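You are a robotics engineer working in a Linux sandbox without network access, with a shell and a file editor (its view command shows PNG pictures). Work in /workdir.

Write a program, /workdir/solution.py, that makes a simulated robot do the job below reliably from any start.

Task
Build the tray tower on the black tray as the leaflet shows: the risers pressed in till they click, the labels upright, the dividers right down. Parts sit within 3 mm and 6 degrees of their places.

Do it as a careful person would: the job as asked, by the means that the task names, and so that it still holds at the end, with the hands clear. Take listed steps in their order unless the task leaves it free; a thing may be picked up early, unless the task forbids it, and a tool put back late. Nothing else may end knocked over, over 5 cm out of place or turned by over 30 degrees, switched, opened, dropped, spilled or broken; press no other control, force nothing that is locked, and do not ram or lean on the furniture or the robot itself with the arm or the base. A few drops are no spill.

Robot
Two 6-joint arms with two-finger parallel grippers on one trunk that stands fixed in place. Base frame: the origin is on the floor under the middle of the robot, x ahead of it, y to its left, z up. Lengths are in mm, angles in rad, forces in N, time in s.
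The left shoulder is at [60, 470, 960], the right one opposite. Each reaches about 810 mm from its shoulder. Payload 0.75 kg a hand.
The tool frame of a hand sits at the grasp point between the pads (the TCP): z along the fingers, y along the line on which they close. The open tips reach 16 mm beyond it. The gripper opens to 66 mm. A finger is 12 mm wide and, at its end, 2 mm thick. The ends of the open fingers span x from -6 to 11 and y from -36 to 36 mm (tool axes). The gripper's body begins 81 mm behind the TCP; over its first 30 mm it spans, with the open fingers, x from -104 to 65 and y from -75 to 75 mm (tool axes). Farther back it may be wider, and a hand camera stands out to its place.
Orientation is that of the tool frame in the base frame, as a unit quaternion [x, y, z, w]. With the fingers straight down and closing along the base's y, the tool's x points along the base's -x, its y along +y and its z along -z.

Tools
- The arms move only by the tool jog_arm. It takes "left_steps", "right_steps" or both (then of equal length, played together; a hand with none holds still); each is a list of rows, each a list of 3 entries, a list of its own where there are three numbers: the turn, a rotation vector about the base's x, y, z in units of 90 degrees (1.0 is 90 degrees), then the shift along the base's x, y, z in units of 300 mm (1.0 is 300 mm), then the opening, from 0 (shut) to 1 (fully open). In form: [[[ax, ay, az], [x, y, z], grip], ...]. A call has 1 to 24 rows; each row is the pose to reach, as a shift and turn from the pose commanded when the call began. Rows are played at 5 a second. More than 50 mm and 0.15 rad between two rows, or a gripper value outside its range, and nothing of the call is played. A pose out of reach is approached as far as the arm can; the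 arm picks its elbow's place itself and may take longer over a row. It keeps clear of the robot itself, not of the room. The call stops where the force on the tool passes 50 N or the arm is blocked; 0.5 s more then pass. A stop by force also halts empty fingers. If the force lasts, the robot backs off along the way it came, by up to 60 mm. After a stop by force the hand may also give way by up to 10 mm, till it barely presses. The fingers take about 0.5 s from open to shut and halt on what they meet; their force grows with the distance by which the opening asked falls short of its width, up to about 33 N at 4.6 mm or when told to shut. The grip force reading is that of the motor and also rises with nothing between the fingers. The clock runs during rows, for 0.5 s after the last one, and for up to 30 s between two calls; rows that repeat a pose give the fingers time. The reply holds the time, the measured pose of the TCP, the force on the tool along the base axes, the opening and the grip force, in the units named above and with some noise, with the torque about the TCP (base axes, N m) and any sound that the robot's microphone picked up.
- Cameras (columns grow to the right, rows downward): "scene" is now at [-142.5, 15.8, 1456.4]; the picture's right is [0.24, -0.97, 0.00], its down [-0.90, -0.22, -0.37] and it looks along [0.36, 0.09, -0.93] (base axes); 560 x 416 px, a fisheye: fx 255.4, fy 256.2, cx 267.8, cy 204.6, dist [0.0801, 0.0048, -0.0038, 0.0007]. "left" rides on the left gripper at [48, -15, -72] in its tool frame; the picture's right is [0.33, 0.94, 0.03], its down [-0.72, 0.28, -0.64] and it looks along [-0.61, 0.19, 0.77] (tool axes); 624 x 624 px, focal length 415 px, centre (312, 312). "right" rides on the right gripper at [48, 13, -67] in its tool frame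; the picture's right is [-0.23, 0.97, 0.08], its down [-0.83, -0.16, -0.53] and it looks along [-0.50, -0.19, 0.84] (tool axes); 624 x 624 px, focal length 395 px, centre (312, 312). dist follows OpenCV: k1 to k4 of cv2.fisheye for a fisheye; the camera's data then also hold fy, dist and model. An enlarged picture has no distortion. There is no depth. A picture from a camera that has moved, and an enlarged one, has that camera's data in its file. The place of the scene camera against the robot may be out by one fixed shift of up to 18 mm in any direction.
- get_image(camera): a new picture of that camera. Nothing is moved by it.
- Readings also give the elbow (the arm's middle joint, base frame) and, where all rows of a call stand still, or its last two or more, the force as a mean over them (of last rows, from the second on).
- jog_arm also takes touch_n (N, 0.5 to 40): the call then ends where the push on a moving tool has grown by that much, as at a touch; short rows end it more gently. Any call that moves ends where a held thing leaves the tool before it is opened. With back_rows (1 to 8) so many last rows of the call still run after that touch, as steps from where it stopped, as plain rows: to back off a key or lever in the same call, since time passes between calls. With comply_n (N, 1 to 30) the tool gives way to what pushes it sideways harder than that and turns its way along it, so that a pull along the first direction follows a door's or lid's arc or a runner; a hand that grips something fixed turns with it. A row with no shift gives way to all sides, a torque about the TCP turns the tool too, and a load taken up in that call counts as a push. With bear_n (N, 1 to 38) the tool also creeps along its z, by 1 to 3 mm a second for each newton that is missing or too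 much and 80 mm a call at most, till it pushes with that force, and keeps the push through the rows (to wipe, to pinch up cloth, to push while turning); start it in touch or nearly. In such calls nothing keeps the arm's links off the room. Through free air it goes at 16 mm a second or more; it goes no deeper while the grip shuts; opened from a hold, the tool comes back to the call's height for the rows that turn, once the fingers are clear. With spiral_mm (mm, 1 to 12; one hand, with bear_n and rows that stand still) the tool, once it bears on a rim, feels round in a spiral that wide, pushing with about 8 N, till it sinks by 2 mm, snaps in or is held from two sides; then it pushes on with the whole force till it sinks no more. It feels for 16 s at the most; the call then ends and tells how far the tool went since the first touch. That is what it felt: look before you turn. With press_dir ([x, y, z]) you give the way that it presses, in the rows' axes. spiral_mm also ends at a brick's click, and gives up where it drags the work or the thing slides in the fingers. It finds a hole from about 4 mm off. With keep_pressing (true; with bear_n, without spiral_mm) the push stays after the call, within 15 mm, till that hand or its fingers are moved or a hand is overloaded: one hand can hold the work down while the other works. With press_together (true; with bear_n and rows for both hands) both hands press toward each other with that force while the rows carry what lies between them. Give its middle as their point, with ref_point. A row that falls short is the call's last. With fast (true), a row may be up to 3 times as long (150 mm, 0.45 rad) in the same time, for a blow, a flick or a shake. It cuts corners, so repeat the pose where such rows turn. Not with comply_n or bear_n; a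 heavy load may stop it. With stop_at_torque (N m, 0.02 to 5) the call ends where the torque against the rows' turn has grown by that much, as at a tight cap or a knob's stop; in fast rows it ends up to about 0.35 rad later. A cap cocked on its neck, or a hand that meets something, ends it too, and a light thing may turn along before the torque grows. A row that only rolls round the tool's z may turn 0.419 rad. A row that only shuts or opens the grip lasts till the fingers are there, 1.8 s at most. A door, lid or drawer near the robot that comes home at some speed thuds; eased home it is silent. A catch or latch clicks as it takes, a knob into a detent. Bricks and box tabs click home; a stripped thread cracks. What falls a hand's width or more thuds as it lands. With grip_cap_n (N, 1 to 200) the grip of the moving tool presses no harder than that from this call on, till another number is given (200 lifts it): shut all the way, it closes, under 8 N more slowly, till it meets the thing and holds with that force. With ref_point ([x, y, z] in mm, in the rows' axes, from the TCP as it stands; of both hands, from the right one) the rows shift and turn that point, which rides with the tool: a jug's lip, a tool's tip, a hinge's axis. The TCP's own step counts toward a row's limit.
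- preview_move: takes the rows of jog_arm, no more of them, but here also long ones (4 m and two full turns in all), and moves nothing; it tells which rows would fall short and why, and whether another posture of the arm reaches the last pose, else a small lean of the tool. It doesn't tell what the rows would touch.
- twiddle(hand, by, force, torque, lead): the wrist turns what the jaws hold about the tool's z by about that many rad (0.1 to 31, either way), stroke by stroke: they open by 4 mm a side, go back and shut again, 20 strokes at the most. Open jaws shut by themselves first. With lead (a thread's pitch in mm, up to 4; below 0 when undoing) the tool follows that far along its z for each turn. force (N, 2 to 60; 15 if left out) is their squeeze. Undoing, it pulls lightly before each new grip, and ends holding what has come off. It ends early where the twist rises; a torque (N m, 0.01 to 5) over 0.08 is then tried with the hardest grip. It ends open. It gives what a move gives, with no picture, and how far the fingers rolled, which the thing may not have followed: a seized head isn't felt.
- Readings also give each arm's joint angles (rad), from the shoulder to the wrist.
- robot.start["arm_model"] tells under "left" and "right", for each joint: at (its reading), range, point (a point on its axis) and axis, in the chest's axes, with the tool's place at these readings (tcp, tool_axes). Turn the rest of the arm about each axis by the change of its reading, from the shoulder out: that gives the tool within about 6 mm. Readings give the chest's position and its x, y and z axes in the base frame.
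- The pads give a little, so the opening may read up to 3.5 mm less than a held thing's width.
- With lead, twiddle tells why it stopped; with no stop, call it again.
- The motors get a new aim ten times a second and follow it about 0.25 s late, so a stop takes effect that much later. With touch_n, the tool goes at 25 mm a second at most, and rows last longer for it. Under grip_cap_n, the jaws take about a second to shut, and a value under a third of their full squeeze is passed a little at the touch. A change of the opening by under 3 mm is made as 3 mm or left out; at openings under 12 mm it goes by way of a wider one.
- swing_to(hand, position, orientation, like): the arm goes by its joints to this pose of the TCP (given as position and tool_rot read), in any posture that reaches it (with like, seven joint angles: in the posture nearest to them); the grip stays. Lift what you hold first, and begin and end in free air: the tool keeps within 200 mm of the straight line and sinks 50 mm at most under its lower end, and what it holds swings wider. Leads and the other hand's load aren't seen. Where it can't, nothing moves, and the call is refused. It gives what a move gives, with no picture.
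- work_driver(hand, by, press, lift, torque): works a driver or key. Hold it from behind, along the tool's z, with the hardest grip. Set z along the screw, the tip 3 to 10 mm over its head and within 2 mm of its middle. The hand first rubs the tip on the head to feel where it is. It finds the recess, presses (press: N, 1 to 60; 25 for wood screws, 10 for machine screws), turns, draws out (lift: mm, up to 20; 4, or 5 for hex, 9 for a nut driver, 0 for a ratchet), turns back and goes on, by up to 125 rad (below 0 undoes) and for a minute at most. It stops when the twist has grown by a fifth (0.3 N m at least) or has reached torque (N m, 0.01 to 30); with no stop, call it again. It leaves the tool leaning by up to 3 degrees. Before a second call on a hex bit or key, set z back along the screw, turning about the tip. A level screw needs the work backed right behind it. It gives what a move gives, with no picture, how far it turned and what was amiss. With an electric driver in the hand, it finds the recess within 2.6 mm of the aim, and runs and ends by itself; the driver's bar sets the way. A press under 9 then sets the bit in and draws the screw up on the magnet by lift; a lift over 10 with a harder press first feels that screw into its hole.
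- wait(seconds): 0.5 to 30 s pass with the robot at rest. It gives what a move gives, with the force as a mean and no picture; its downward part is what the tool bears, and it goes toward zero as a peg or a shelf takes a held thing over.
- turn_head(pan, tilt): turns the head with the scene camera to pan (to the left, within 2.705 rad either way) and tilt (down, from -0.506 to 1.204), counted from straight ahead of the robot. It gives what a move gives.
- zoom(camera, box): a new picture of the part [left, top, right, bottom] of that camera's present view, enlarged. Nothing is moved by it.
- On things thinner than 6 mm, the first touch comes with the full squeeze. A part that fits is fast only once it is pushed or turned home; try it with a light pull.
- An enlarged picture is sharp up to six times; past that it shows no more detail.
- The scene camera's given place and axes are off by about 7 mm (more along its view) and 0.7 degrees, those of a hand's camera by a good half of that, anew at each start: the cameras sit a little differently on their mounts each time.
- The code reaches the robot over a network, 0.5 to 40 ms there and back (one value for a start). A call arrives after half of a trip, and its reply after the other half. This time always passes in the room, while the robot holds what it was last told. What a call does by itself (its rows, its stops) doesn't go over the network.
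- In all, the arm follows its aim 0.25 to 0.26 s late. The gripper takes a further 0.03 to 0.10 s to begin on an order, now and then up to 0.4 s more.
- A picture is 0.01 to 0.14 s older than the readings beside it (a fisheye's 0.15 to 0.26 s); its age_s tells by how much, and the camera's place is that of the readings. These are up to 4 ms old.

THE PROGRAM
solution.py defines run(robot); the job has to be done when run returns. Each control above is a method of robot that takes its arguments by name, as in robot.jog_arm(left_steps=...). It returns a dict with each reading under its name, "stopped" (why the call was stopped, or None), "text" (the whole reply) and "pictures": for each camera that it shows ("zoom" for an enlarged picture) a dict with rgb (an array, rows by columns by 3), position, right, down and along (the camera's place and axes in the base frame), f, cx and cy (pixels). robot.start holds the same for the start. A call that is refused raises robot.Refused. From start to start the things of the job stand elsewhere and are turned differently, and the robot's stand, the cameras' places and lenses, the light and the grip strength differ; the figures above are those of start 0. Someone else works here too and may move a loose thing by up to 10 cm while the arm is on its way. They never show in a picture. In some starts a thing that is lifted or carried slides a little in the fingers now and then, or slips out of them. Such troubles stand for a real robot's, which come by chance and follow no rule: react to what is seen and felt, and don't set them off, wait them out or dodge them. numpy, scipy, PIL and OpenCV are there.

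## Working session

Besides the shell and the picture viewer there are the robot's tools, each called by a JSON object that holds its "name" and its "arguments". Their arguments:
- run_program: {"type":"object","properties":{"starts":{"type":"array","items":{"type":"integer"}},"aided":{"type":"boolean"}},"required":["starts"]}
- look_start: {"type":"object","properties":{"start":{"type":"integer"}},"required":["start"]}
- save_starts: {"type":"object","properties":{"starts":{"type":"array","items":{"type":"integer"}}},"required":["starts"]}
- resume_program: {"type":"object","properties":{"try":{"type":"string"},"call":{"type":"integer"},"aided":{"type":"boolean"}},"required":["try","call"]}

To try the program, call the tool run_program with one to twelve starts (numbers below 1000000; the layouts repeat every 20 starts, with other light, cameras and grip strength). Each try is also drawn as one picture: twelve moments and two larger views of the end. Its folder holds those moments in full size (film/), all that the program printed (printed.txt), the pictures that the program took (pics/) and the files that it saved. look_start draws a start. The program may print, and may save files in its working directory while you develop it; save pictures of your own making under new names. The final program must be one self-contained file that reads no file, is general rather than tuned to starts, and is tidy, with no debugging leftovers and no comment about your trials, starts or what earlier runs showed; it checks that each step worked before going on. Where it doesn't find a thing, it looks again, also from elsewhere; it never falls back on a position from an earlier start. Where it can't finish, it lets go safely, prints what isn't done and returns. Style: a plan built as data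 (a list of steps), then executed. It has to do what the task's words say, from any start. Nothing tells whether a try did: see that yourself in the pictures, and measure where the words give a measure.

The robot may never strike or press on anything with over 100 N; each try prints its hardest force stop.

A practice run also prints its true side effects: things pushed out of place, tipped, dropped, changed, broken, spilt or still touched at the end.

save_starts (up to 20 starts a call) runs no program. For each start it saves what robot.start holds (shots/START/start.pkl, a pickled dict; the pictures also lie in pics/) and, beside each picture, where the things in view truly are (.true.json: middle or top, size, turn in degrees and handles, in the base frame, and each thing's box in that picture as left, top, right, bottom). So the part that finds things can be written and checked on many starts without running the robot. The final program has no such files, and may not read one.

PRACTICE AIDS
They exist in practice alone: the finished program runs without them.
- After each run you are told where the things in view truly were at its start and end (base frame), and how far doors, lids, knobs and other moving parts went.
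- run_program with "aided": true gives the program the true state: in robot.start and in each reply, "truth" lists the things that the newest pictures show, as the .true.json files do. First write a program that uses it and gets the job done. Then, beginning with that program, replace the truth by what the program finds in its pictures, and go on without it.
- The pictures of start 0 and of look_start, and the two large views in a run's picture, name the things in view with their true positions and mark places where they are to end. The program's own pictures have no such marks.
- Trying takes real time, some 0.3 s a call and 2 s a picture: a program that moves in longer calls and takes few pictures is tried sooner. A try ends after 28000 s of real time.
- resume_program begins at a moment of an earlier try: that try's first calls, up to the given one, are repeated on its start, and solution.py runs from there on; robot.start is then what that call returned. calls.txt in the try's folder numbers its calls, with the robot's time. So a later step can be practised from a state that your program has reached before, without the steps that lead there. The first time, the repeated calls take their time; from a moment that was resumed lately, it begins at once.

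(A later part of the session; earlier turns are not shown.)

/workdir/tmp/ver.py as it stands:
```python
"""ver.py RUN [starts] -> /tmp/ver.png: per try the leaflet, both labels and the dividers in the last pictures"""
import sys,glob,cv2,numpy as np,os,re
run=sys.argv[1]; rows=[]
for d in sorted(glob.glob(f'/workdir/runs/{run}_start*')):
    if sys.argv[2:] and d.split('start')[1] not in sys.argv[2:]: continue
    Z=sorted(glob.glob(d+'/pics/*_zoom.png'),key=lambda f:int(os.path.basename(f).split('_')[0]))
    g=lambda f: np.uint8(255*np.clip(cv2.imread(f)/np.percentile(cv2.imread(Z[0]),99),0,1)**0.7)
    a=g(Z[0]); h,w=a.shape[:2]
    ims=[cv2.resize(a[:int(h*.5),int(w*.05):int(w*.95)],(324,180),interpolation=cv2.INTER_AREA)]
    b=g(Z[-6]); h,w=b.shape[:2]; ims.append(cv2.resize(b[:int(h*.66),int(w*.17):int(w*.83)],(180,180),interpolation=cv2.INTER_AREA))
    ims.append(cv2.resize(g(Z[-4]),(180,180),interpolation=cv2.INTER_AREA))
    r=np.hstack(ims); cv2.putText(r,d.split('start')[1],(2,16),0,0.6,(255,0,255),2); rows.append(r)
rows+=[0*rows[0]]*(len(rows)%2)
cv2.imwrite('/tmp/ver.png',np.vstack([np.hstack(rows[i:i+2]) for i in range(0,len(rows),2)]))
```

View /tmp/ver.png

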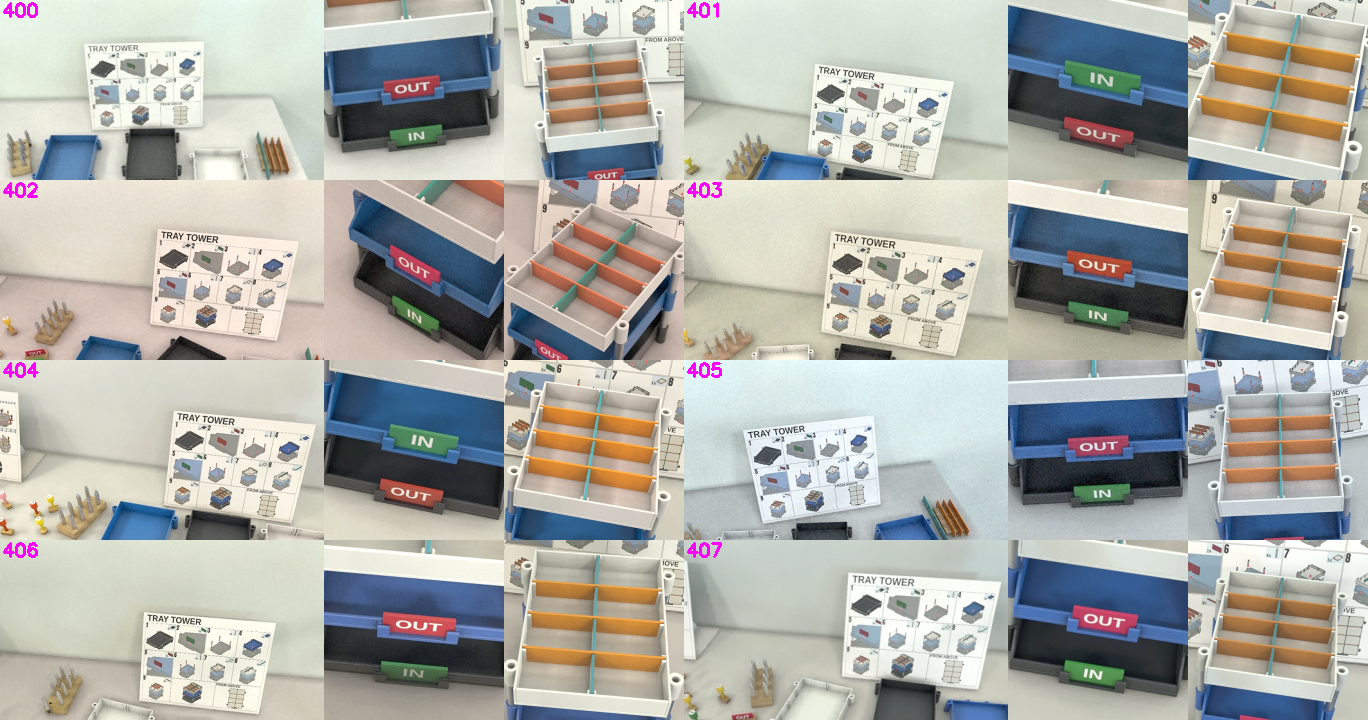

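{"name": "run_program", "arguments": {"starts": [408,409,410,411,412,413,414,415]}}

```text
start 408: the program ran to its end; ended at 908 s after 818 calls; force stops 0; side effects: none; picture: runs/028_start408/film.png
truly, at the start (base frame, mm): memo tray middle [489.0, -61.0, 762.0], turned -85.0 degrees; memo tray middle [411.0, 177.0, 762.0], turned -80.0 degrees; pen tray middle [489.0, -284.0, 759.0], turned -88.0 degrees; label plate middle [354.0, 357.0, 762.0], turned 98.0 degrees; label plate middle [390.0, 363.0, 762.0], turned 98.0 degrees; long divider middle [471.0, -502.0, 762.0], turned 0.0 degrees; short divider middle [471.0, -480.0, 762.0], turned 0.0 degrees; short divider middle [471.0, -458.0, 762.0], turned 0.0 degrees; short divider middle [471.0, -524.0, 762.0], turned 0.0 degrees; tray riser middle [606.0, 425.0, 786.0], turned -129.0 degrees; tray riser middle [641.0, 412.0, 786.0], turned -22.0 degrees; tray riser middle [676.0, 398.0, 786.0], turned -98.0 degrees; tray riser middle [711.0, 385.0, 786.0], turned 69.0 degrees; tray riser middle [594.0, 391.0, 786.0], turned 69.0 degrees; tray riser middle [629.0, 378.0, 786.0], turned 69.0 degrees; tray riser middle [663.0, 365.0, 786.0], turned 100.0 degrees
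truly, at the end (base frame, mm): memo tray middle [488.0, -62.0, 762.0], turned -84.0 degrees; memo tray middle [487.0, -62.0, 842.0], turned -84.0 degrees; pen tray middle [491.0, -62.0, 918.0], turned -84.0 degrees; label plate middle [380.0, -73.0, 761.0], turned -84.0 degrees; label plate middle [380.0, -73.0, 840.0], turned -84.0 degrees; long divider middle [490.0, -62.0, 920.0], turned -174.0 degrees; short divider middle [439.0, -68.0, 920.0], turned 96.0 degrees; short divider middle [490.0, -63.0, 920.0], turned -84.0 degrees; short divider middle [542.0, -57.0, 920.0], turned -84.0 degrees; tray riser middle [578.0, -142.0, 879.0], turned -122.0 degrees; tray riser middle [403.0, 17.0, 879.0], turned -154.0 degrees; tray riser middle [561.0, 33.0, 879.0], turned 44.0 degrees; tray riser middle [404.0, 18.0, 799.0], turned 31.0 degrees; tray riser middle [421.0, -157.0, 799.0], turned -45.0 degrees; tray riser middle [421.0, -157.0, 879.0], turned 0.0 degrees; tray riser middle [561.0, 33.0, 799.0], turned 44.0 degrees
The tower is built.

start 409: the program ran to its end; ended at 923 s after 855 calls; force stops 0; side effects: none; picture: runs/028_start409/film.png
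truly, at the start (base frame, mm): memo tray middle [437.0, -53.0, 768.0], turned -89.0 degrees; memo tray middle [432.0, 180.0, 768.0], turned 91.0 degrees; pen tray middle [498.0, -287.0, 764.0], turned -84.0 degrees; label plate middle [339.0, 352.0, 768.0], turned 73.0 degrees; label plate middle [378.0, 340.0, 768.0], turned 73.0 degrees; long divider middle [565.0, -448.0, 768.0], turned 5.0 degrees; short divider middle [567.0, -472.0, 768.0], turned 5.0 degrees; short divider middle [569.0, -496.0, 768.0], turned 5.0 degrees; short divider middle [571.0, -521.0, 768.0], turned 5.0 degrees; tray riser middle [444.0, 420.0, 794.0], turned 51.0 degrees; tray riser middle [484.0, 423.0, 794.0], turned 94.0 degrees; tray riser middle [525.0, 426.0, 794.0], turned -59.0 degrees; tray riser middle [566.0, 429.0, 794.0], turned -8.0 degrees; tray riser middle [447.0, 381.0, 794.0], turned -162.0 degrees; tray riser middle [487.0, 384.0, 794.0], turned -127.0 degrees; tray riser middle [528.0, 387.0, 794.0], turned -2.0 degrees
truly, at the end (base frame, mm): memo tray middle [441.0, -53.0, 768.0], turned -91.0 degrees; memo tray middle [441.0, -52.0, 856.0], turned -91.0 degrees; pen tray middle [445.0, -52.0, 939.0], turned -91.0 degrees; label plate middle [322.0, -50.0, 766.0], turned 89.0 degrees; label plate middle [323.0, -50.0, 854.0], turned -91.0 degrees; long divider middle [445.0, -51.0, 941.0], turned 179.0 degrees; short divider middle [445.0, -52.0, 941.0], turned 89.0 degrees; short divider middle [388.0, -50.0, 941.0], turned 89.0 degrees; short divider middle [502.0, -53.0, 941.0], turned 89.0 degrees; tray riser middle [361.0, 46.0, 896.0], turned 4.0 degrees; tray riser middle [356.0, -146.0, 896.0], turned -89.0 degrees; tray riser middle [360.0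, 46.0, 808.0], turned -119.0 degrees; tray riser middle [533.0, 42.0, 808.0], turned -37.0 degrees; tray riser middle [529.0, -150.0, 896.0], turned 121.0 degrees; tray riser middle [534.0, 42.0, 896.0], turned -113.0 degrees; tray riser middle [356.0, -147.0, 808.0], turned -120.0 degrees
Looking again, as the pen tray is not where it was thought to be.
The tower is built.

start 410: the program ran to its end; ended at 1018 s after 903 calls; force stops 0; side effects: none; picture: runs/028_start410/film.png
truly, at the start (base frame, mm): memo tray middle [457.0, 81.0, 768.0], turned -77.0 degrees; memo tray middle [461.0, -159.0, 768.0], turned 95.0 degrees; pen tray middle [420.0, 310.0, 764.0], turned 98.0 degrees; label plate middle [313.0, 499.0, 768.0], turned 79.0 degrees; label plate middle [352.0, 492.0, 768.0], turned 79.0 degrees; long divider middle [575.0, -283.0, 768.0], turned 14.0 degrees; short divider middle [581.0, -306.0, 768.0], turned 14.0 degrees; short divider middle [587.0, -330.0, 768.0], turned 14.0 degrees; short divider middle [593.0, -353.0, 768.0], turned 14.0 degrees; tray riser middle [422.0, 545.0, 794.0], turned 76.0 degrees; tray riser middle [460.0, 532.0, 794.0], turned -137.0 degrees; tray riser middle [498.0, 519.0, 794.0], turned 59.0 degrees; tray riser middle [537.0, 507.0, 794.0], turned 72.0 degrees; tray riser middle [410.0, 508.0, 794.0], turned 98.0 degrees; tray riser middle [448.0, 496.0, 794.0], turned 173.0 degrees; tray riser middle [486.0, 483.0, 794.0], turned 44.0 degrees
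truly, at the end (base frame, mm): memo tray middle [456.0, 82.0, 768.0], turned -78.0 degrees; memo tray middle [456.0, 82.0, 855.0], turned -77.0 degrees; pen tray middle [459.0, 82.0, 937.0], turned 103.0 degrees; label plate middle [342.0, 57.0, 766.0], turned -77.0 degrees; label plate middle [342.0, 56.0, 853.0], turned -77.0 degrees; long divider middle [459.0, 82.0, 939.0], turned 13.0 degrees; short divider middle [405.0, 70.0, 939.0], turned 103.0 degrees; short divider middle [459.0, 82.0, 939.0], turned 103.0 degrees; short divider middle [514.0, 94.0, 939.0], turned 103.0 degrees; tray riser middle [522.0, 194.0, 895.0], turned -175.0 degrees; tray riser middle [563.0, 9.0, 895.0], turned 130.0 degrees; tray riser middle [355.0, 157.0, 895.0], turned 51.0 degrees; oblong stamp middle [213.0, 672.0, 779.0], turned -71.0 degrees; round stamp middle [283.0, 700.0, 779.0], turned -68.0 degrees; oblong stamp middle [218.0, 792.0, 779.0], turned -85.0 degrees; oblong stamp middle [311.0, 743.0, 779.0], turned -39.0 degrees
Looking again, as the blue tray has slipped out of the fingers.
The tower is built.

start 411: the program ran to its end; ended at 911 s after 846 calls; force stops 0; side effects: none; picture: runs/028_start411/film.png
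truly, at the start (base frame, mm): memo tray middle [457.0, -62.0, 766.0], turned -97.0 degrees; memo tray middle [462.0, 178.0, 766.0], turned -88.0 degrees; pen tray middle [409.0, -287.0, 762.0], turned -89.0 degrees; label plate middle [316.0, 348.0, 766.0], turned -109.0 degrees; label plate middle [352.0, 336.0, 766.0], turned -109.0 degrees; long divider middle [566.0, -421.0, 760.0], turned 10.0 degrees; short divider middle [578.0, -460.0, 766.0], turned 4.0 degrees; tray riser middle [476.0, 348.0, 790.0], turned 124.0 degrees; tray riser middle [508.0, 370.0, 790.0], turned -148.0 degrees; tray riser middle [539.0, 391.0, 790.0], turned -63.0 degrees; tray riser middle [571.0, 412.0, 790.0], turned -59.0 degrees; tray riser middle [497.0, 319.0, 790.0], turned 124.0 degrees; tray riser middle [528.0, 340.0, 790.0], turned 124.0 degrees; tray riser middle [560.0, 361.0, 790.0], turned 124.0 degrees; tray riser middle [594.0, 361.0, 790.0], turned 171.0 degrees; label holder middle [334.0, 342.0, 753.0], turned -109.0 degrees
truly, at the end (base frame, mm): memo tray middle [457.0, -60.0, 766.0], turned -98.0 degrees; memo tray middle [457.0, -60.0, 847.0], turned -98.0 degrees; pen tray middle [460.0, -61.0, 925.0], turned -98.0 degrees; label plate middle [348.0, -46.0, 764.0], turned 83.0 degrees; label plate middle [347.0, -46.0, 846.0], turned 83.0 degrees; long divider middle [460.0, -61.0, 927.0], turned 172.0 degrees; short divider middle [461.0, -61.0, 927.0], turned 82.0 degrees; short divider middle [408.0, -54.0, 927.0], turned 82.0 degrees; short divider middle [513.0, -68.0, 927.0], turned 82.0 degrees; tray riser middle [392.0, 39.0, 885.0], turned -112.0 degrees; tray riser middle [529.0, -160.0, 885.0], turned 44.0 degrees; tray riser middle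 [552.0, 18.0, 885.0], turned 14.0 degrees; oblong stamp middle [321.0, 677.0, 778.0], turned -77.0 degrees; round stamp middle [330.0, 781.0, 778.0], turned -111.0 degrees; round stamp middle [322.0, 588.0, 778.0], turned -117.0 degrees; round stamp middle [394.0, 716.0, 778.0], turned -122.0 degrees
The tower is built.

start 412: the program ran to its end; ended at 951 s after 846 calls; force stops 0; side effects: none; picture: runs/028_start412/film.png
truly, at the start (base frame, mm): memo tray middle [492.0, -5.0, 761.0], turned -91.0 degrees; memo tray middle [470.0, 246.0, 761.0], turned -78.0 degrees; pen tray middle [471.0, -260.0, 757.0], turned -99.0 degrees; label plate middle [396.0, 437.0, 761.0], turned -100.0 degrees; label plate middle [437.0, 430.0, 761.0], turned 80.0 degrees; long divider middle [517.0, -450.0, 761.0], turned 176.0 degrees; short divider middle [519.0, -425.0, 761.0], turned 176.0 degrees; short divider middle [515.0, -475.0, 761.0], turned -4.0 degrees; short divider middle [514.0, -499.0, 761.0], turned -4.0 degrees; tray riser middle [577.0, 439.0, 788.0], turned 37.0 degrees; tray riser middle [618.0, 440.0, 788.0], turned 61.0 degrees; tray riser middle [659.0, 440.0, 788.0], turned -140.0 degrees; tray riser middle [700.0, 461.0, 787.0], turned 130.0 degrees; tray riser middle [577.0, 400.0, 788.0], turned 107.0 degrees; tray riser middle [618.0, 401.0, 788.0], turned 91.0 degrees; tray riser middle [659.0, 401.0, 788.0], turned 91.0 degrees
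truly, at the end (base frame, mm): memo tray middle [492.0, -4.0, 761.0], turned -91.0 degrees; memo tray middle [492.0, -4.0, 850.0], turned -91.0 degrees; pen tray middle [496.0, -5.0, 934.0], turned -91.0 degrees; label plate middle [373.0, -3.0, 759.0], turned 89.0 degrees; label plate middle [372.0, -2.0, 848.0], turned -90.0 degrees; long divider middle [496.0, -5.0, 936.0], turned 179.0 degrees; short divider middle [496.0, -4.0, 936.0], turned -91.0 degrees; short divider middle [553.0, -6.0, 936.0], turned 89.0 degrees; short divider middle [438.0, -4.0, 936.0], turned -91.0 degrees; tray riser middle [410.0, 94.0, 891.0], turned 13.0 degrees; tray riser middle [582.0, -103.0, 891.0], turned -27.0 degrees; tray riser middle [407.0, -100.0, 891.0], turned -12.0 degrees; tray riser middle [585.0, 92.0, 891.0], turned 91.0 degrees; oblong stamp middle [393.0, 737.0, 772.0], turned -61.0 degrees; round stamp middle [384.0, 839.0, 772.0], turned -30.0 degrees; round stamp middle [428.0, 647.0, 772.0], turned -83.0 degrees
The tower is built.

start 413: the program ran to its end; ended at 822 s after 757 calls; force stops 0; side effects: none; picture: runs/028_start413/film.png
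truly, at the start (base frame, mm): memo tray middle [449.0, -43.0, 774.0], turned -94.0 degrees; memo tray middle [461.0, 207.0, 774.0], turned -105.0 degrees; pen tray middle [387.0, -298.0, 770.0], turned -94.0 degrees; label plate middle [478.0, 398.0, 774.0], turned 67.0 degrees; label plate middle [516.0, 382.0, 774.0], turned 67.0 degrees; long divider middle [353.0, -434.0, 774.0], turned 3.0 degrees; short divider middle [354.0, -459.0, 774.0], turned 3.0 degrees; short divider middle [355.0, -484.0, 774.0], turned 3.0 degrees; short divider middle [356.0, -508.0, 774.0], turned 3.0 degrees; tray riser middle [595.0, 385.0, 800.0], turned 89.0 degrees; tray riser middle [636.0, 384.0, 800.0], turned 89.0 degrees; tray riser middle [677.0, 384.0, 800.0], turned 162.0 degrees; tray riser middle [719.0, 384.0, 800.0], turned 89.0 degrees; tray riser middle [594.0, 345.0, 800.0], turned -11.0 degrees; tray riser middle [636.0, 345.0, 800.0], turned 89.0 degrees; tray riser middle [677.0, 345.0, 800.0], turned -11.0 degrees
truly, at the end (base frame, mm): memo tray middle [449.0, -39.0, 774.0], turned -94.0 degrees; memo tray middle [449.0, -39.0, 863.0], turned -94.0 degrees; pen tray middle [452.0, -38.0, 948.0], turned -94.0 degrees; label plate middle [328.0, -31.0, 772.0], turned -94.0 degrees; label plate middle [329.0, -31.0, 861.0], turned -94.0 degrees; long divider middle [452.0, -38.0, 950.0], turned 176.0 degrees; short divider middle [394.0, -35.0, 950.0], turned -94.0 degrees; short divider middle [452.0, -39.0, 950.0], turned -94.0 degrees; short divider middle [510.0, -42.0, 950.0], turned -94.0 degrees; tray riser middle [371.0, 64.0, 815.0], turned 40.0 degrees; tray riser middle [533.0, -142.0, 904.0], turned 116.0 degrees; tray riser middle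 [546.0, 53.0, 904.0], turned 144.0 degrees; tray riser middle [371.0, 64.0, 904.0], turned 56.0 degrees; tray riser middle [546.0, 52.0, 815.0], turned -59.0 degrees; tray riser middle [358.0, -131.0, 904.0], turned 34.0 degrees; oblong stamp middle [421.0, 708.0, 784.0], turned -116.0 degrees
The tower is built.

start 414: the program ran to its end; ended at 845 s after 778 calls; force stops 0; side effects: none; picture: runs/028_start414/film.png
truly, at the start (base frame, mm): memo tray middle [447.0, 15.0, 775.0], turned -81.0 degrees; memo tray middle [507.0, 258.0, 775.0], turned -82.0 degrees; pen tray middle [484.0, -232.0, 771.0], turned -84.0 degrees; label plate middle [361.0, 457.0, 775.0], turned 118.0 degrees; label plate middle [397.0, 475.0, 775.0], turned 118.0 degrees; long divider middle [656.0, -376.0, 775.0], turned -174.0 degrees; short divider middle [661.0, -424.0, 775.0], turned 6.0 degrees; short divider middle [658.0, -400.0, 775.0], turned 6.0 degrees; short divider middle [653.0, -352.0, 775.0], turned -174.0 degrees; tray riser middle [483.0, 421.0, 800.0], turned 97.0 degrees; oblong stamp middle [217.0, 764.0, 786.0], turned -70.0 degrees; round stamp middle [285.0, 847.0, 786.0], turned -108.0 degrees; round stamp middle [324.0, 747.0, 786.0], turned -40.0 degrees; round stamp middle [236.0, 666.0, 786.0], turned -37.0 degrees; oblong stamp middle [338.0, 817.0, 786.0], turned -83.0 degrees; oblong stamp middle [300.0, 660.0, 786.0], turned -61.0 degrees
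truly, at the end (base frame, mm): memo tray middle [445.0, 14.0, 775.0], turned -81.0 degrees; memo tray middle [445.0, 14.0, 861.0], turned -81.0 degrees; pen tray middle [448.0, 13.0, 944.0], turned -81.0 degrees; label plate middle [329.0, -4.0, 773.0], turned 99.0 degrees; label plate middle [329.0, -5.0, 859.0], turned 99.0 degrees; long divider middle [448.0, 13.0, 946.0], turned -171.0 degrees; short divider middle [392.0, 4.0, 946.0], turned 99.0 degrees; short divider middle [448.0, 13.0, 946.0], turned 99.0 degrees; short divider middle [504.0, 21.0, 946.0], turned -81.0 degrees; tray riser middle [349.0, 95.0, 901.0], turned 48.0 degrees; tray riser middle [378.0, -93.0, 901.0], turned -122.0 degrees; tray riser middle [518.0, 122.0, 814.0], turned -116.0 degrees; tray riser middle [349.0, 95.0, 814.0], turned -145.0 degrees; tray riser middle [518.0, 121.0, 901.0], turned 178.0 degrees; tray riser middle [378.0, -92.0, 814.0], turned 2.0 degrees; round stamp middle [236.0, 666.0, 786.0], turned -37.0 degrees
The tower is built.

start 415: the program ran to its end; ended at 817 s after 799 calls; force stops 0; side effects: none; picture: runs/028_start415/film.png
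truly, at the start (base frame, mm): memo tray middle [377.0, -5.0, 763.0], turned -104.0 degrees; memo tray middle [442.0, 236.0, 763.0], turned -98.0 degrees; pen tray middle [349.0, -232.0, 759.0], turned -95.0 degrees; label plate middle [462.0, 452.0, 763.0], turned 130.0 degrees; label plate middle [490.0, 476.0, 763.0], turned 130.0 degrees; long divider middle [398.0, -364.0, 757.0], turned 164.0 degrees; short divider middle [391.0, -405.0, 763.0], turned 165.0 degrees; short divider middle [385.0, -426.0, 763.0], turned 165.0 degrees; short divider middle [379.0, -448.0, 763.0], turned 165.0 degrees; tray riser middle [555.0, 391.0, 786.0], turned -14.0 degrees; tray riser middle [592.0, 392.0, 786.0], turned -97.0 degrees; tray riser middle [629.0, 393.0, 786.0], turned 30.0 degrees; tray riser middle [666.0, 394.0, 786.0], turned 91.0 degrees; tray riser middle [555.0, 356.0, 786.0], turned 91.0 degrees; tray riser middle [593.0, 357.0, 786.0], turned 91.0 degrees; tray riser middle [630.0, 358.0, 786.0], turned 91.0 degrees
truly, at the end (base frame, mm): memo tray middle [375.0, -4.0, 763.0], turned -103.0 degrees; memo tray middle [375.0, -5.0, 842.0], turned -103.0 degrees; pen tray middle [379.0, -5.0, 919.0], turned -103.0 degrees; label plate middle [270.0, 21.0, 761.0], turned 77.0 degrees; label plate middle [270.0, 20.0, 840.0], turned 77.0 degrees; long divider middle [379.0, -5.0, 920.0], turned -13.0 degrees; short divider middle [379.0, -5.0, 920.0], turned 77.0 degrees; short divider middle [328.0, 7.0, 920.0], turned -103.0 degrees; short divider middle [430.0, -16.0, 920.0], turned 77.0 degrees; tray riser middle [322.0, 98.0, 799.0], turned -57.0 degrees; tray riser middle [322.0, 98.0, 879.0], turned -139.0 degrees; tray riser middle [435.0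, -108.0, 799.0], turned 19.0 degrees; tray riser middle [475.0, 62.0, 799.0], turned 61.0 degrees; tray riser middle [282.0, -72.0, 799.0], turned 32.0 degrees; tray riser middle [435.0, -108.0, 879.0], turned -28.0 degrees; tray riser middle [282.0, -72.0, 879.0], turned 32.0 degrees
The tower is built.
```

```bash
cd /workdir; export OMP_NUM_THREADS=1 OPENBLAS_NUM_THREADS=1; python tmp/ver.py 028
```

```text
(no output)
```

View /tmp/ver.png

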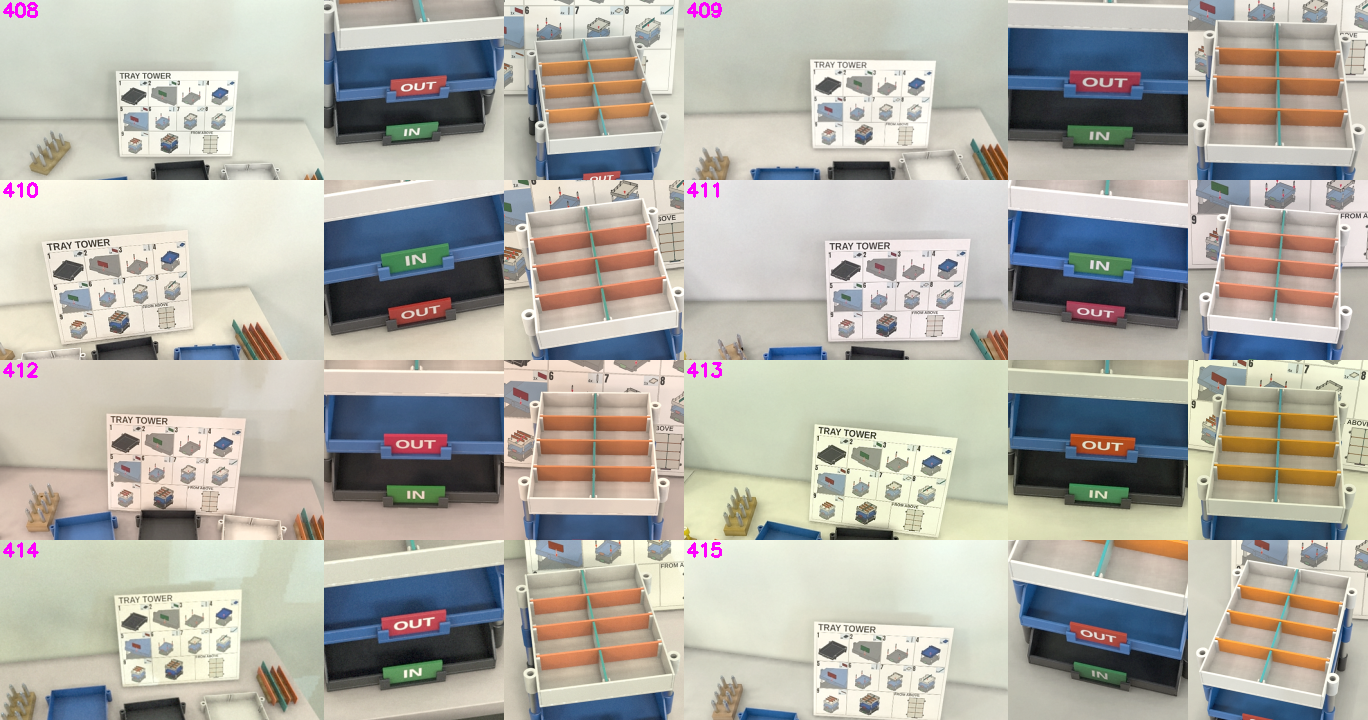

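View /workdir/runs/028_start410/film.png

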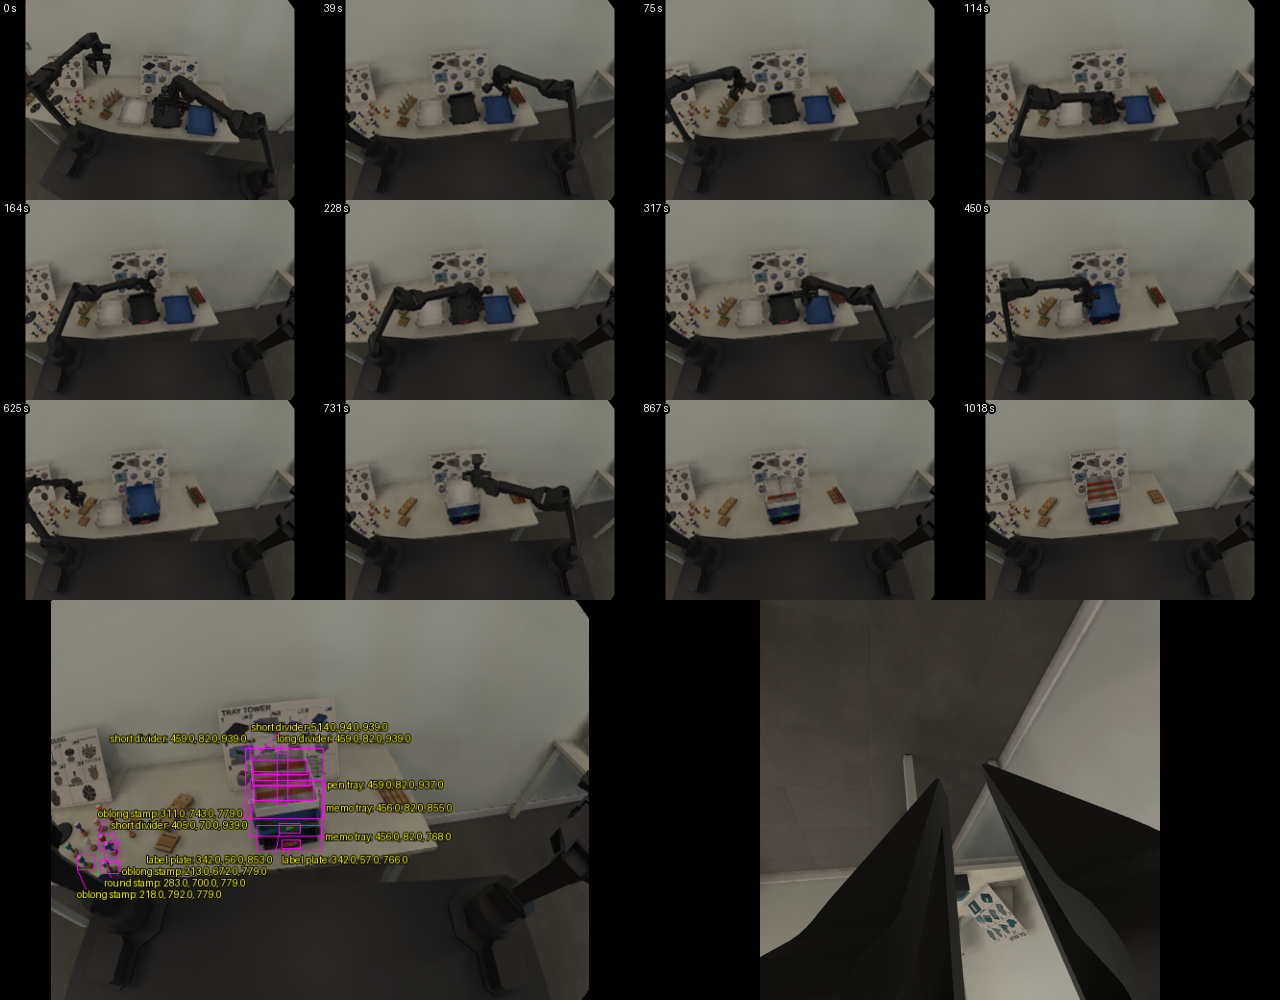

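```bash
cd /workdir; cmp solution.py bak/final_027.py && echo same; grep -n -i "snap\|click" solution.py; for s in runs/026_start*; do echo $s snaps $(grep -o -i "snap" $s/log.txt | wc -l); done; sed -n '2225,2368p' solution.py
```

```text
same
789:        self.lifted = self.fumbled = self.clicked = self.fitted = False
868:    def snapshot(self):
871:    def restore(self, snapshot):
872:        self.scale, self.covariance = snapshot[0], snapshot[1].copy()
873:        for node, state in zip(self.nodes, snapshot[2]):
938:    start = world.snapshot()
942:            share, before = look.tally(thing)[1], world.snapshot()
984:        self.held, self.grasp, self.exit, self.clicked = None, None, None, False
1056:            self.clicked |= "heard: snap" in reply["text"]
1111:        """Pushes down to a pose or some mm beyond, harder where it sticks, up to a force or a click.
1117:            while height > 1 - beyond and not self.clicked:
1147:        part.shape, part.misses, part.lifted, part.clicked = part.kind.shape, 0, True, False
1345:            return part.clicked or presses > 2 and self.rise(part) < 0.8
1528:        before, best = self.world.snapshot(), None
1540:                best, least = self.world.snapshot(), merit
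2151:        arm.exit, arm.clicked = arm.hand.frame(), False
2175:        part.clicked, arm.held, arm.exit = arm.clicked, None, shift(z=HOVER) @ arm.hand.frame()
2177:        if part.clicked or short < 2 and part.kind is not RISER:
2186:        hold.arm.clicked = False
2311:        """Works till a part is seen to sit in its seat, and a riser is heard to click. One that jams is set in anew."""
runs/026_start339 snaps 8
runs/026_start340 snaps 8
runs/026_start344 snaps 8
runs/026_start346 snaps 8
runs/026_start347 snaps 8
runs/026_start352 snaps 8
runs/026_start356 snaps 8
runs/026_start359 snaps 8

# ---------------------------------------------------------------------------
# The plan, and working through it
# ---------------------------------------------------------------------------

Step = namedtuple("Step", "kind base local")


def tower_plan(labels):
    """The leaflet's steps: a kind of part, the tray that takes it, and its place in that tray's axes."""
    across, steps = turn(Z, np.pi / 2), []
    for tray, label, next_tray in zip((BLACK_TRAY, BLUE_TRAY), labels, (BLUE_TRAY, PEN_TRAY)):
        steps.append(Step(label, tray, shift(-HALF_LENGTH - 2.5, 0, FLOOR) @ across))
        steps += [Step(RISER, tray, shift(x, y, RISER_SEAT)) for x, y in SOCKETS]
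        steps.append(Step(next_tray, tray, shift(z=STOREY)))
    steps.append(Step(LONG_DIVIDER, PEN_TRAY, shift(z=FLOOR)))
    return steps + [Step(SHORT_DIVIDER, PEN_TRAY, shift(x, 0, FLOOR) @ across) for x in NOTCHES]


class Builder(Worker):
    def __init__(self, robot):
        super().__init__(robot)
        self.done = {}

    def prepare(self):
        """Finds the kit, reads the leaflet and gives the steps."""
        bench = self.bench
        for arm in self.arms:
            with suppress(Trouble):
                arm.follow([arm.drawn_in(arm.hand.frame(), 70, 50)], 25.0, rest=0)
        for pan, tilt in Head.POSES:
            bench.head.face(pan, tilt)
            with suppress(Trouble):
                self.look_around()
            if bench.labels and bench.tower.parent:
                break
        for arm in self.arms[::-1]:
            self.calibrate(arm)
        bench.read_leaflet()
        bench.find_clutter()
        self.hunt(KIT)
        if not bench.labels or not bench.tower.parent:
            raise Trouble(f"the {'black tray' if bench.labels else 'leaflet'} is not to be seen")
        steps = tower_plan(bench.labels)
        site = self.planner.site(steps)
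        return steps if site is None else [Step(BLACK_TRAY, None, inv(bench.table.frame()) @ site)] + steps

    def choose(self, kind, seat):
        """Of the loose parts of a kind the one that is on its way, else one out of its holder, else the easiest."""
        parts = [part for part in self.bench.all(kind) if part.parent and not part.fitted]
        parts = [part for part in parts if part.parent is not self.bench.table] or parts
        if not parts:
            raise Trouble(f"no {kind.name} is to be seen")
        if len(parts) == 1:
            return parts[0]
        return min(parts, key=lambda part: self.planner.route(part, seat.frame())[0] + 10 * self.bench.is_stored(part))

    def advance(self, part, seat):
        """Takes a part over the next leg of its way to a seat."""
        legs = self.planner.route(part, seat.frame())[1]
        if not legs or part.fumbled:
            if not part.in_hand() and part is not self.bench.tower:
                self.drag(part)
            raise Trouble(f"no grasp takes the {part.name} to its place")
        (first, start), (second, stance) = legs[:2]
        if first.arm.held is not part:
            self.pick(part, first, start.frame)
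        elif second is not first:
            self.hand_over(part, first, second, stance.frame)
        else:
            self.put(first.arm, seat, stance.frame)

    def look_around(self):
        for arm in sorted(self.arms, key=lambda arm: bool(arm.held)):
            self.park(arm)
        self.bench.survey()

    def recover(self, kind, seat):
        """Finds everything anew; a missing part may also have fallen into its seat."""
        self.look_around()
        for part in self.bench.all(kind):
            if part.lifted and not part.parent:
                self.bench.find_at(part, seat.base, shift(z=3) @ seat.frame())
        self.hunt([kind])

    def fit(self, kind, seat):
        """Works till a part is seen to sit in its seat, and a riser is heard to click. One that jams is set in anew."""
        presses = 0
        for _ in range(10):
            part = self.choose(kind, seat)
            if part.parent is not seat.base or not seat.has_entered(part) or presses and seat.rise(part) > 9:
                presses = 0
                self.advance(part, seat)
            elif seat.is_home(part, presses):
                seat.keep(part)
                return part
            else:
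                presses += 1
                self.press_home(part, seat)
        raise Trouble(f"the {kind.name} does not go right down")

    def do(self, step):
        seat = Seat(self.bench.all(step.base)[0] if step.base else self.bench.table, step.local)
        for troubles in range(10):
            try:
                if troubles or not all(part.parent for part in self.bench.all(step.kind)):
                    self.recover(step.kind, seat)
                self.done[self.fit(step.kind, seat)] = step
                return
            except Trouble as trouble:
                print(f"Looking again, as {trouble}.")
        raise Trouble(f"the {step.kind.name} could not be fitted")

    def inspect(self):
        """The steps whose label or divider a last look, with the hands clear, does not show in its place."""
        self.look_around()
        strays = [part for part in self.done if part.kind.dip
                  and observe(self.world, [self.bench.head.shoot(part.corners())], [part])]
        for part in strays:
            part.fitted = False
            part.lose(2)
        return [self.done[part] for part in strays]

    def finish(self):
        for arm in sorted(self.arms, key=lambda arm: bool(arm.held)):
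            with suppress(Trouble):
                arm.withdraw()
                if arm.held:
                    self.lay_down(arm)
                self.park(arm)


def run(robot):
    builder = Builder(robot)
    try:
        for plan in (builder.prepare, builder.inspect):
            for step in plan():
                builder.do(step)
    except Trouble as trouble:
        print(f"Giving up, as {trouble}.")
    builder.finish()
    parts = [thing for thing in builder.bench.things if thing.kind.grasps and thing.kind is not BLACK_TRAY]
    undone = [part.name for part in parts if not part.fitted]
    print(f"Not fitted: {', '.join(undone)}." if undone else "The tower is built.")
```

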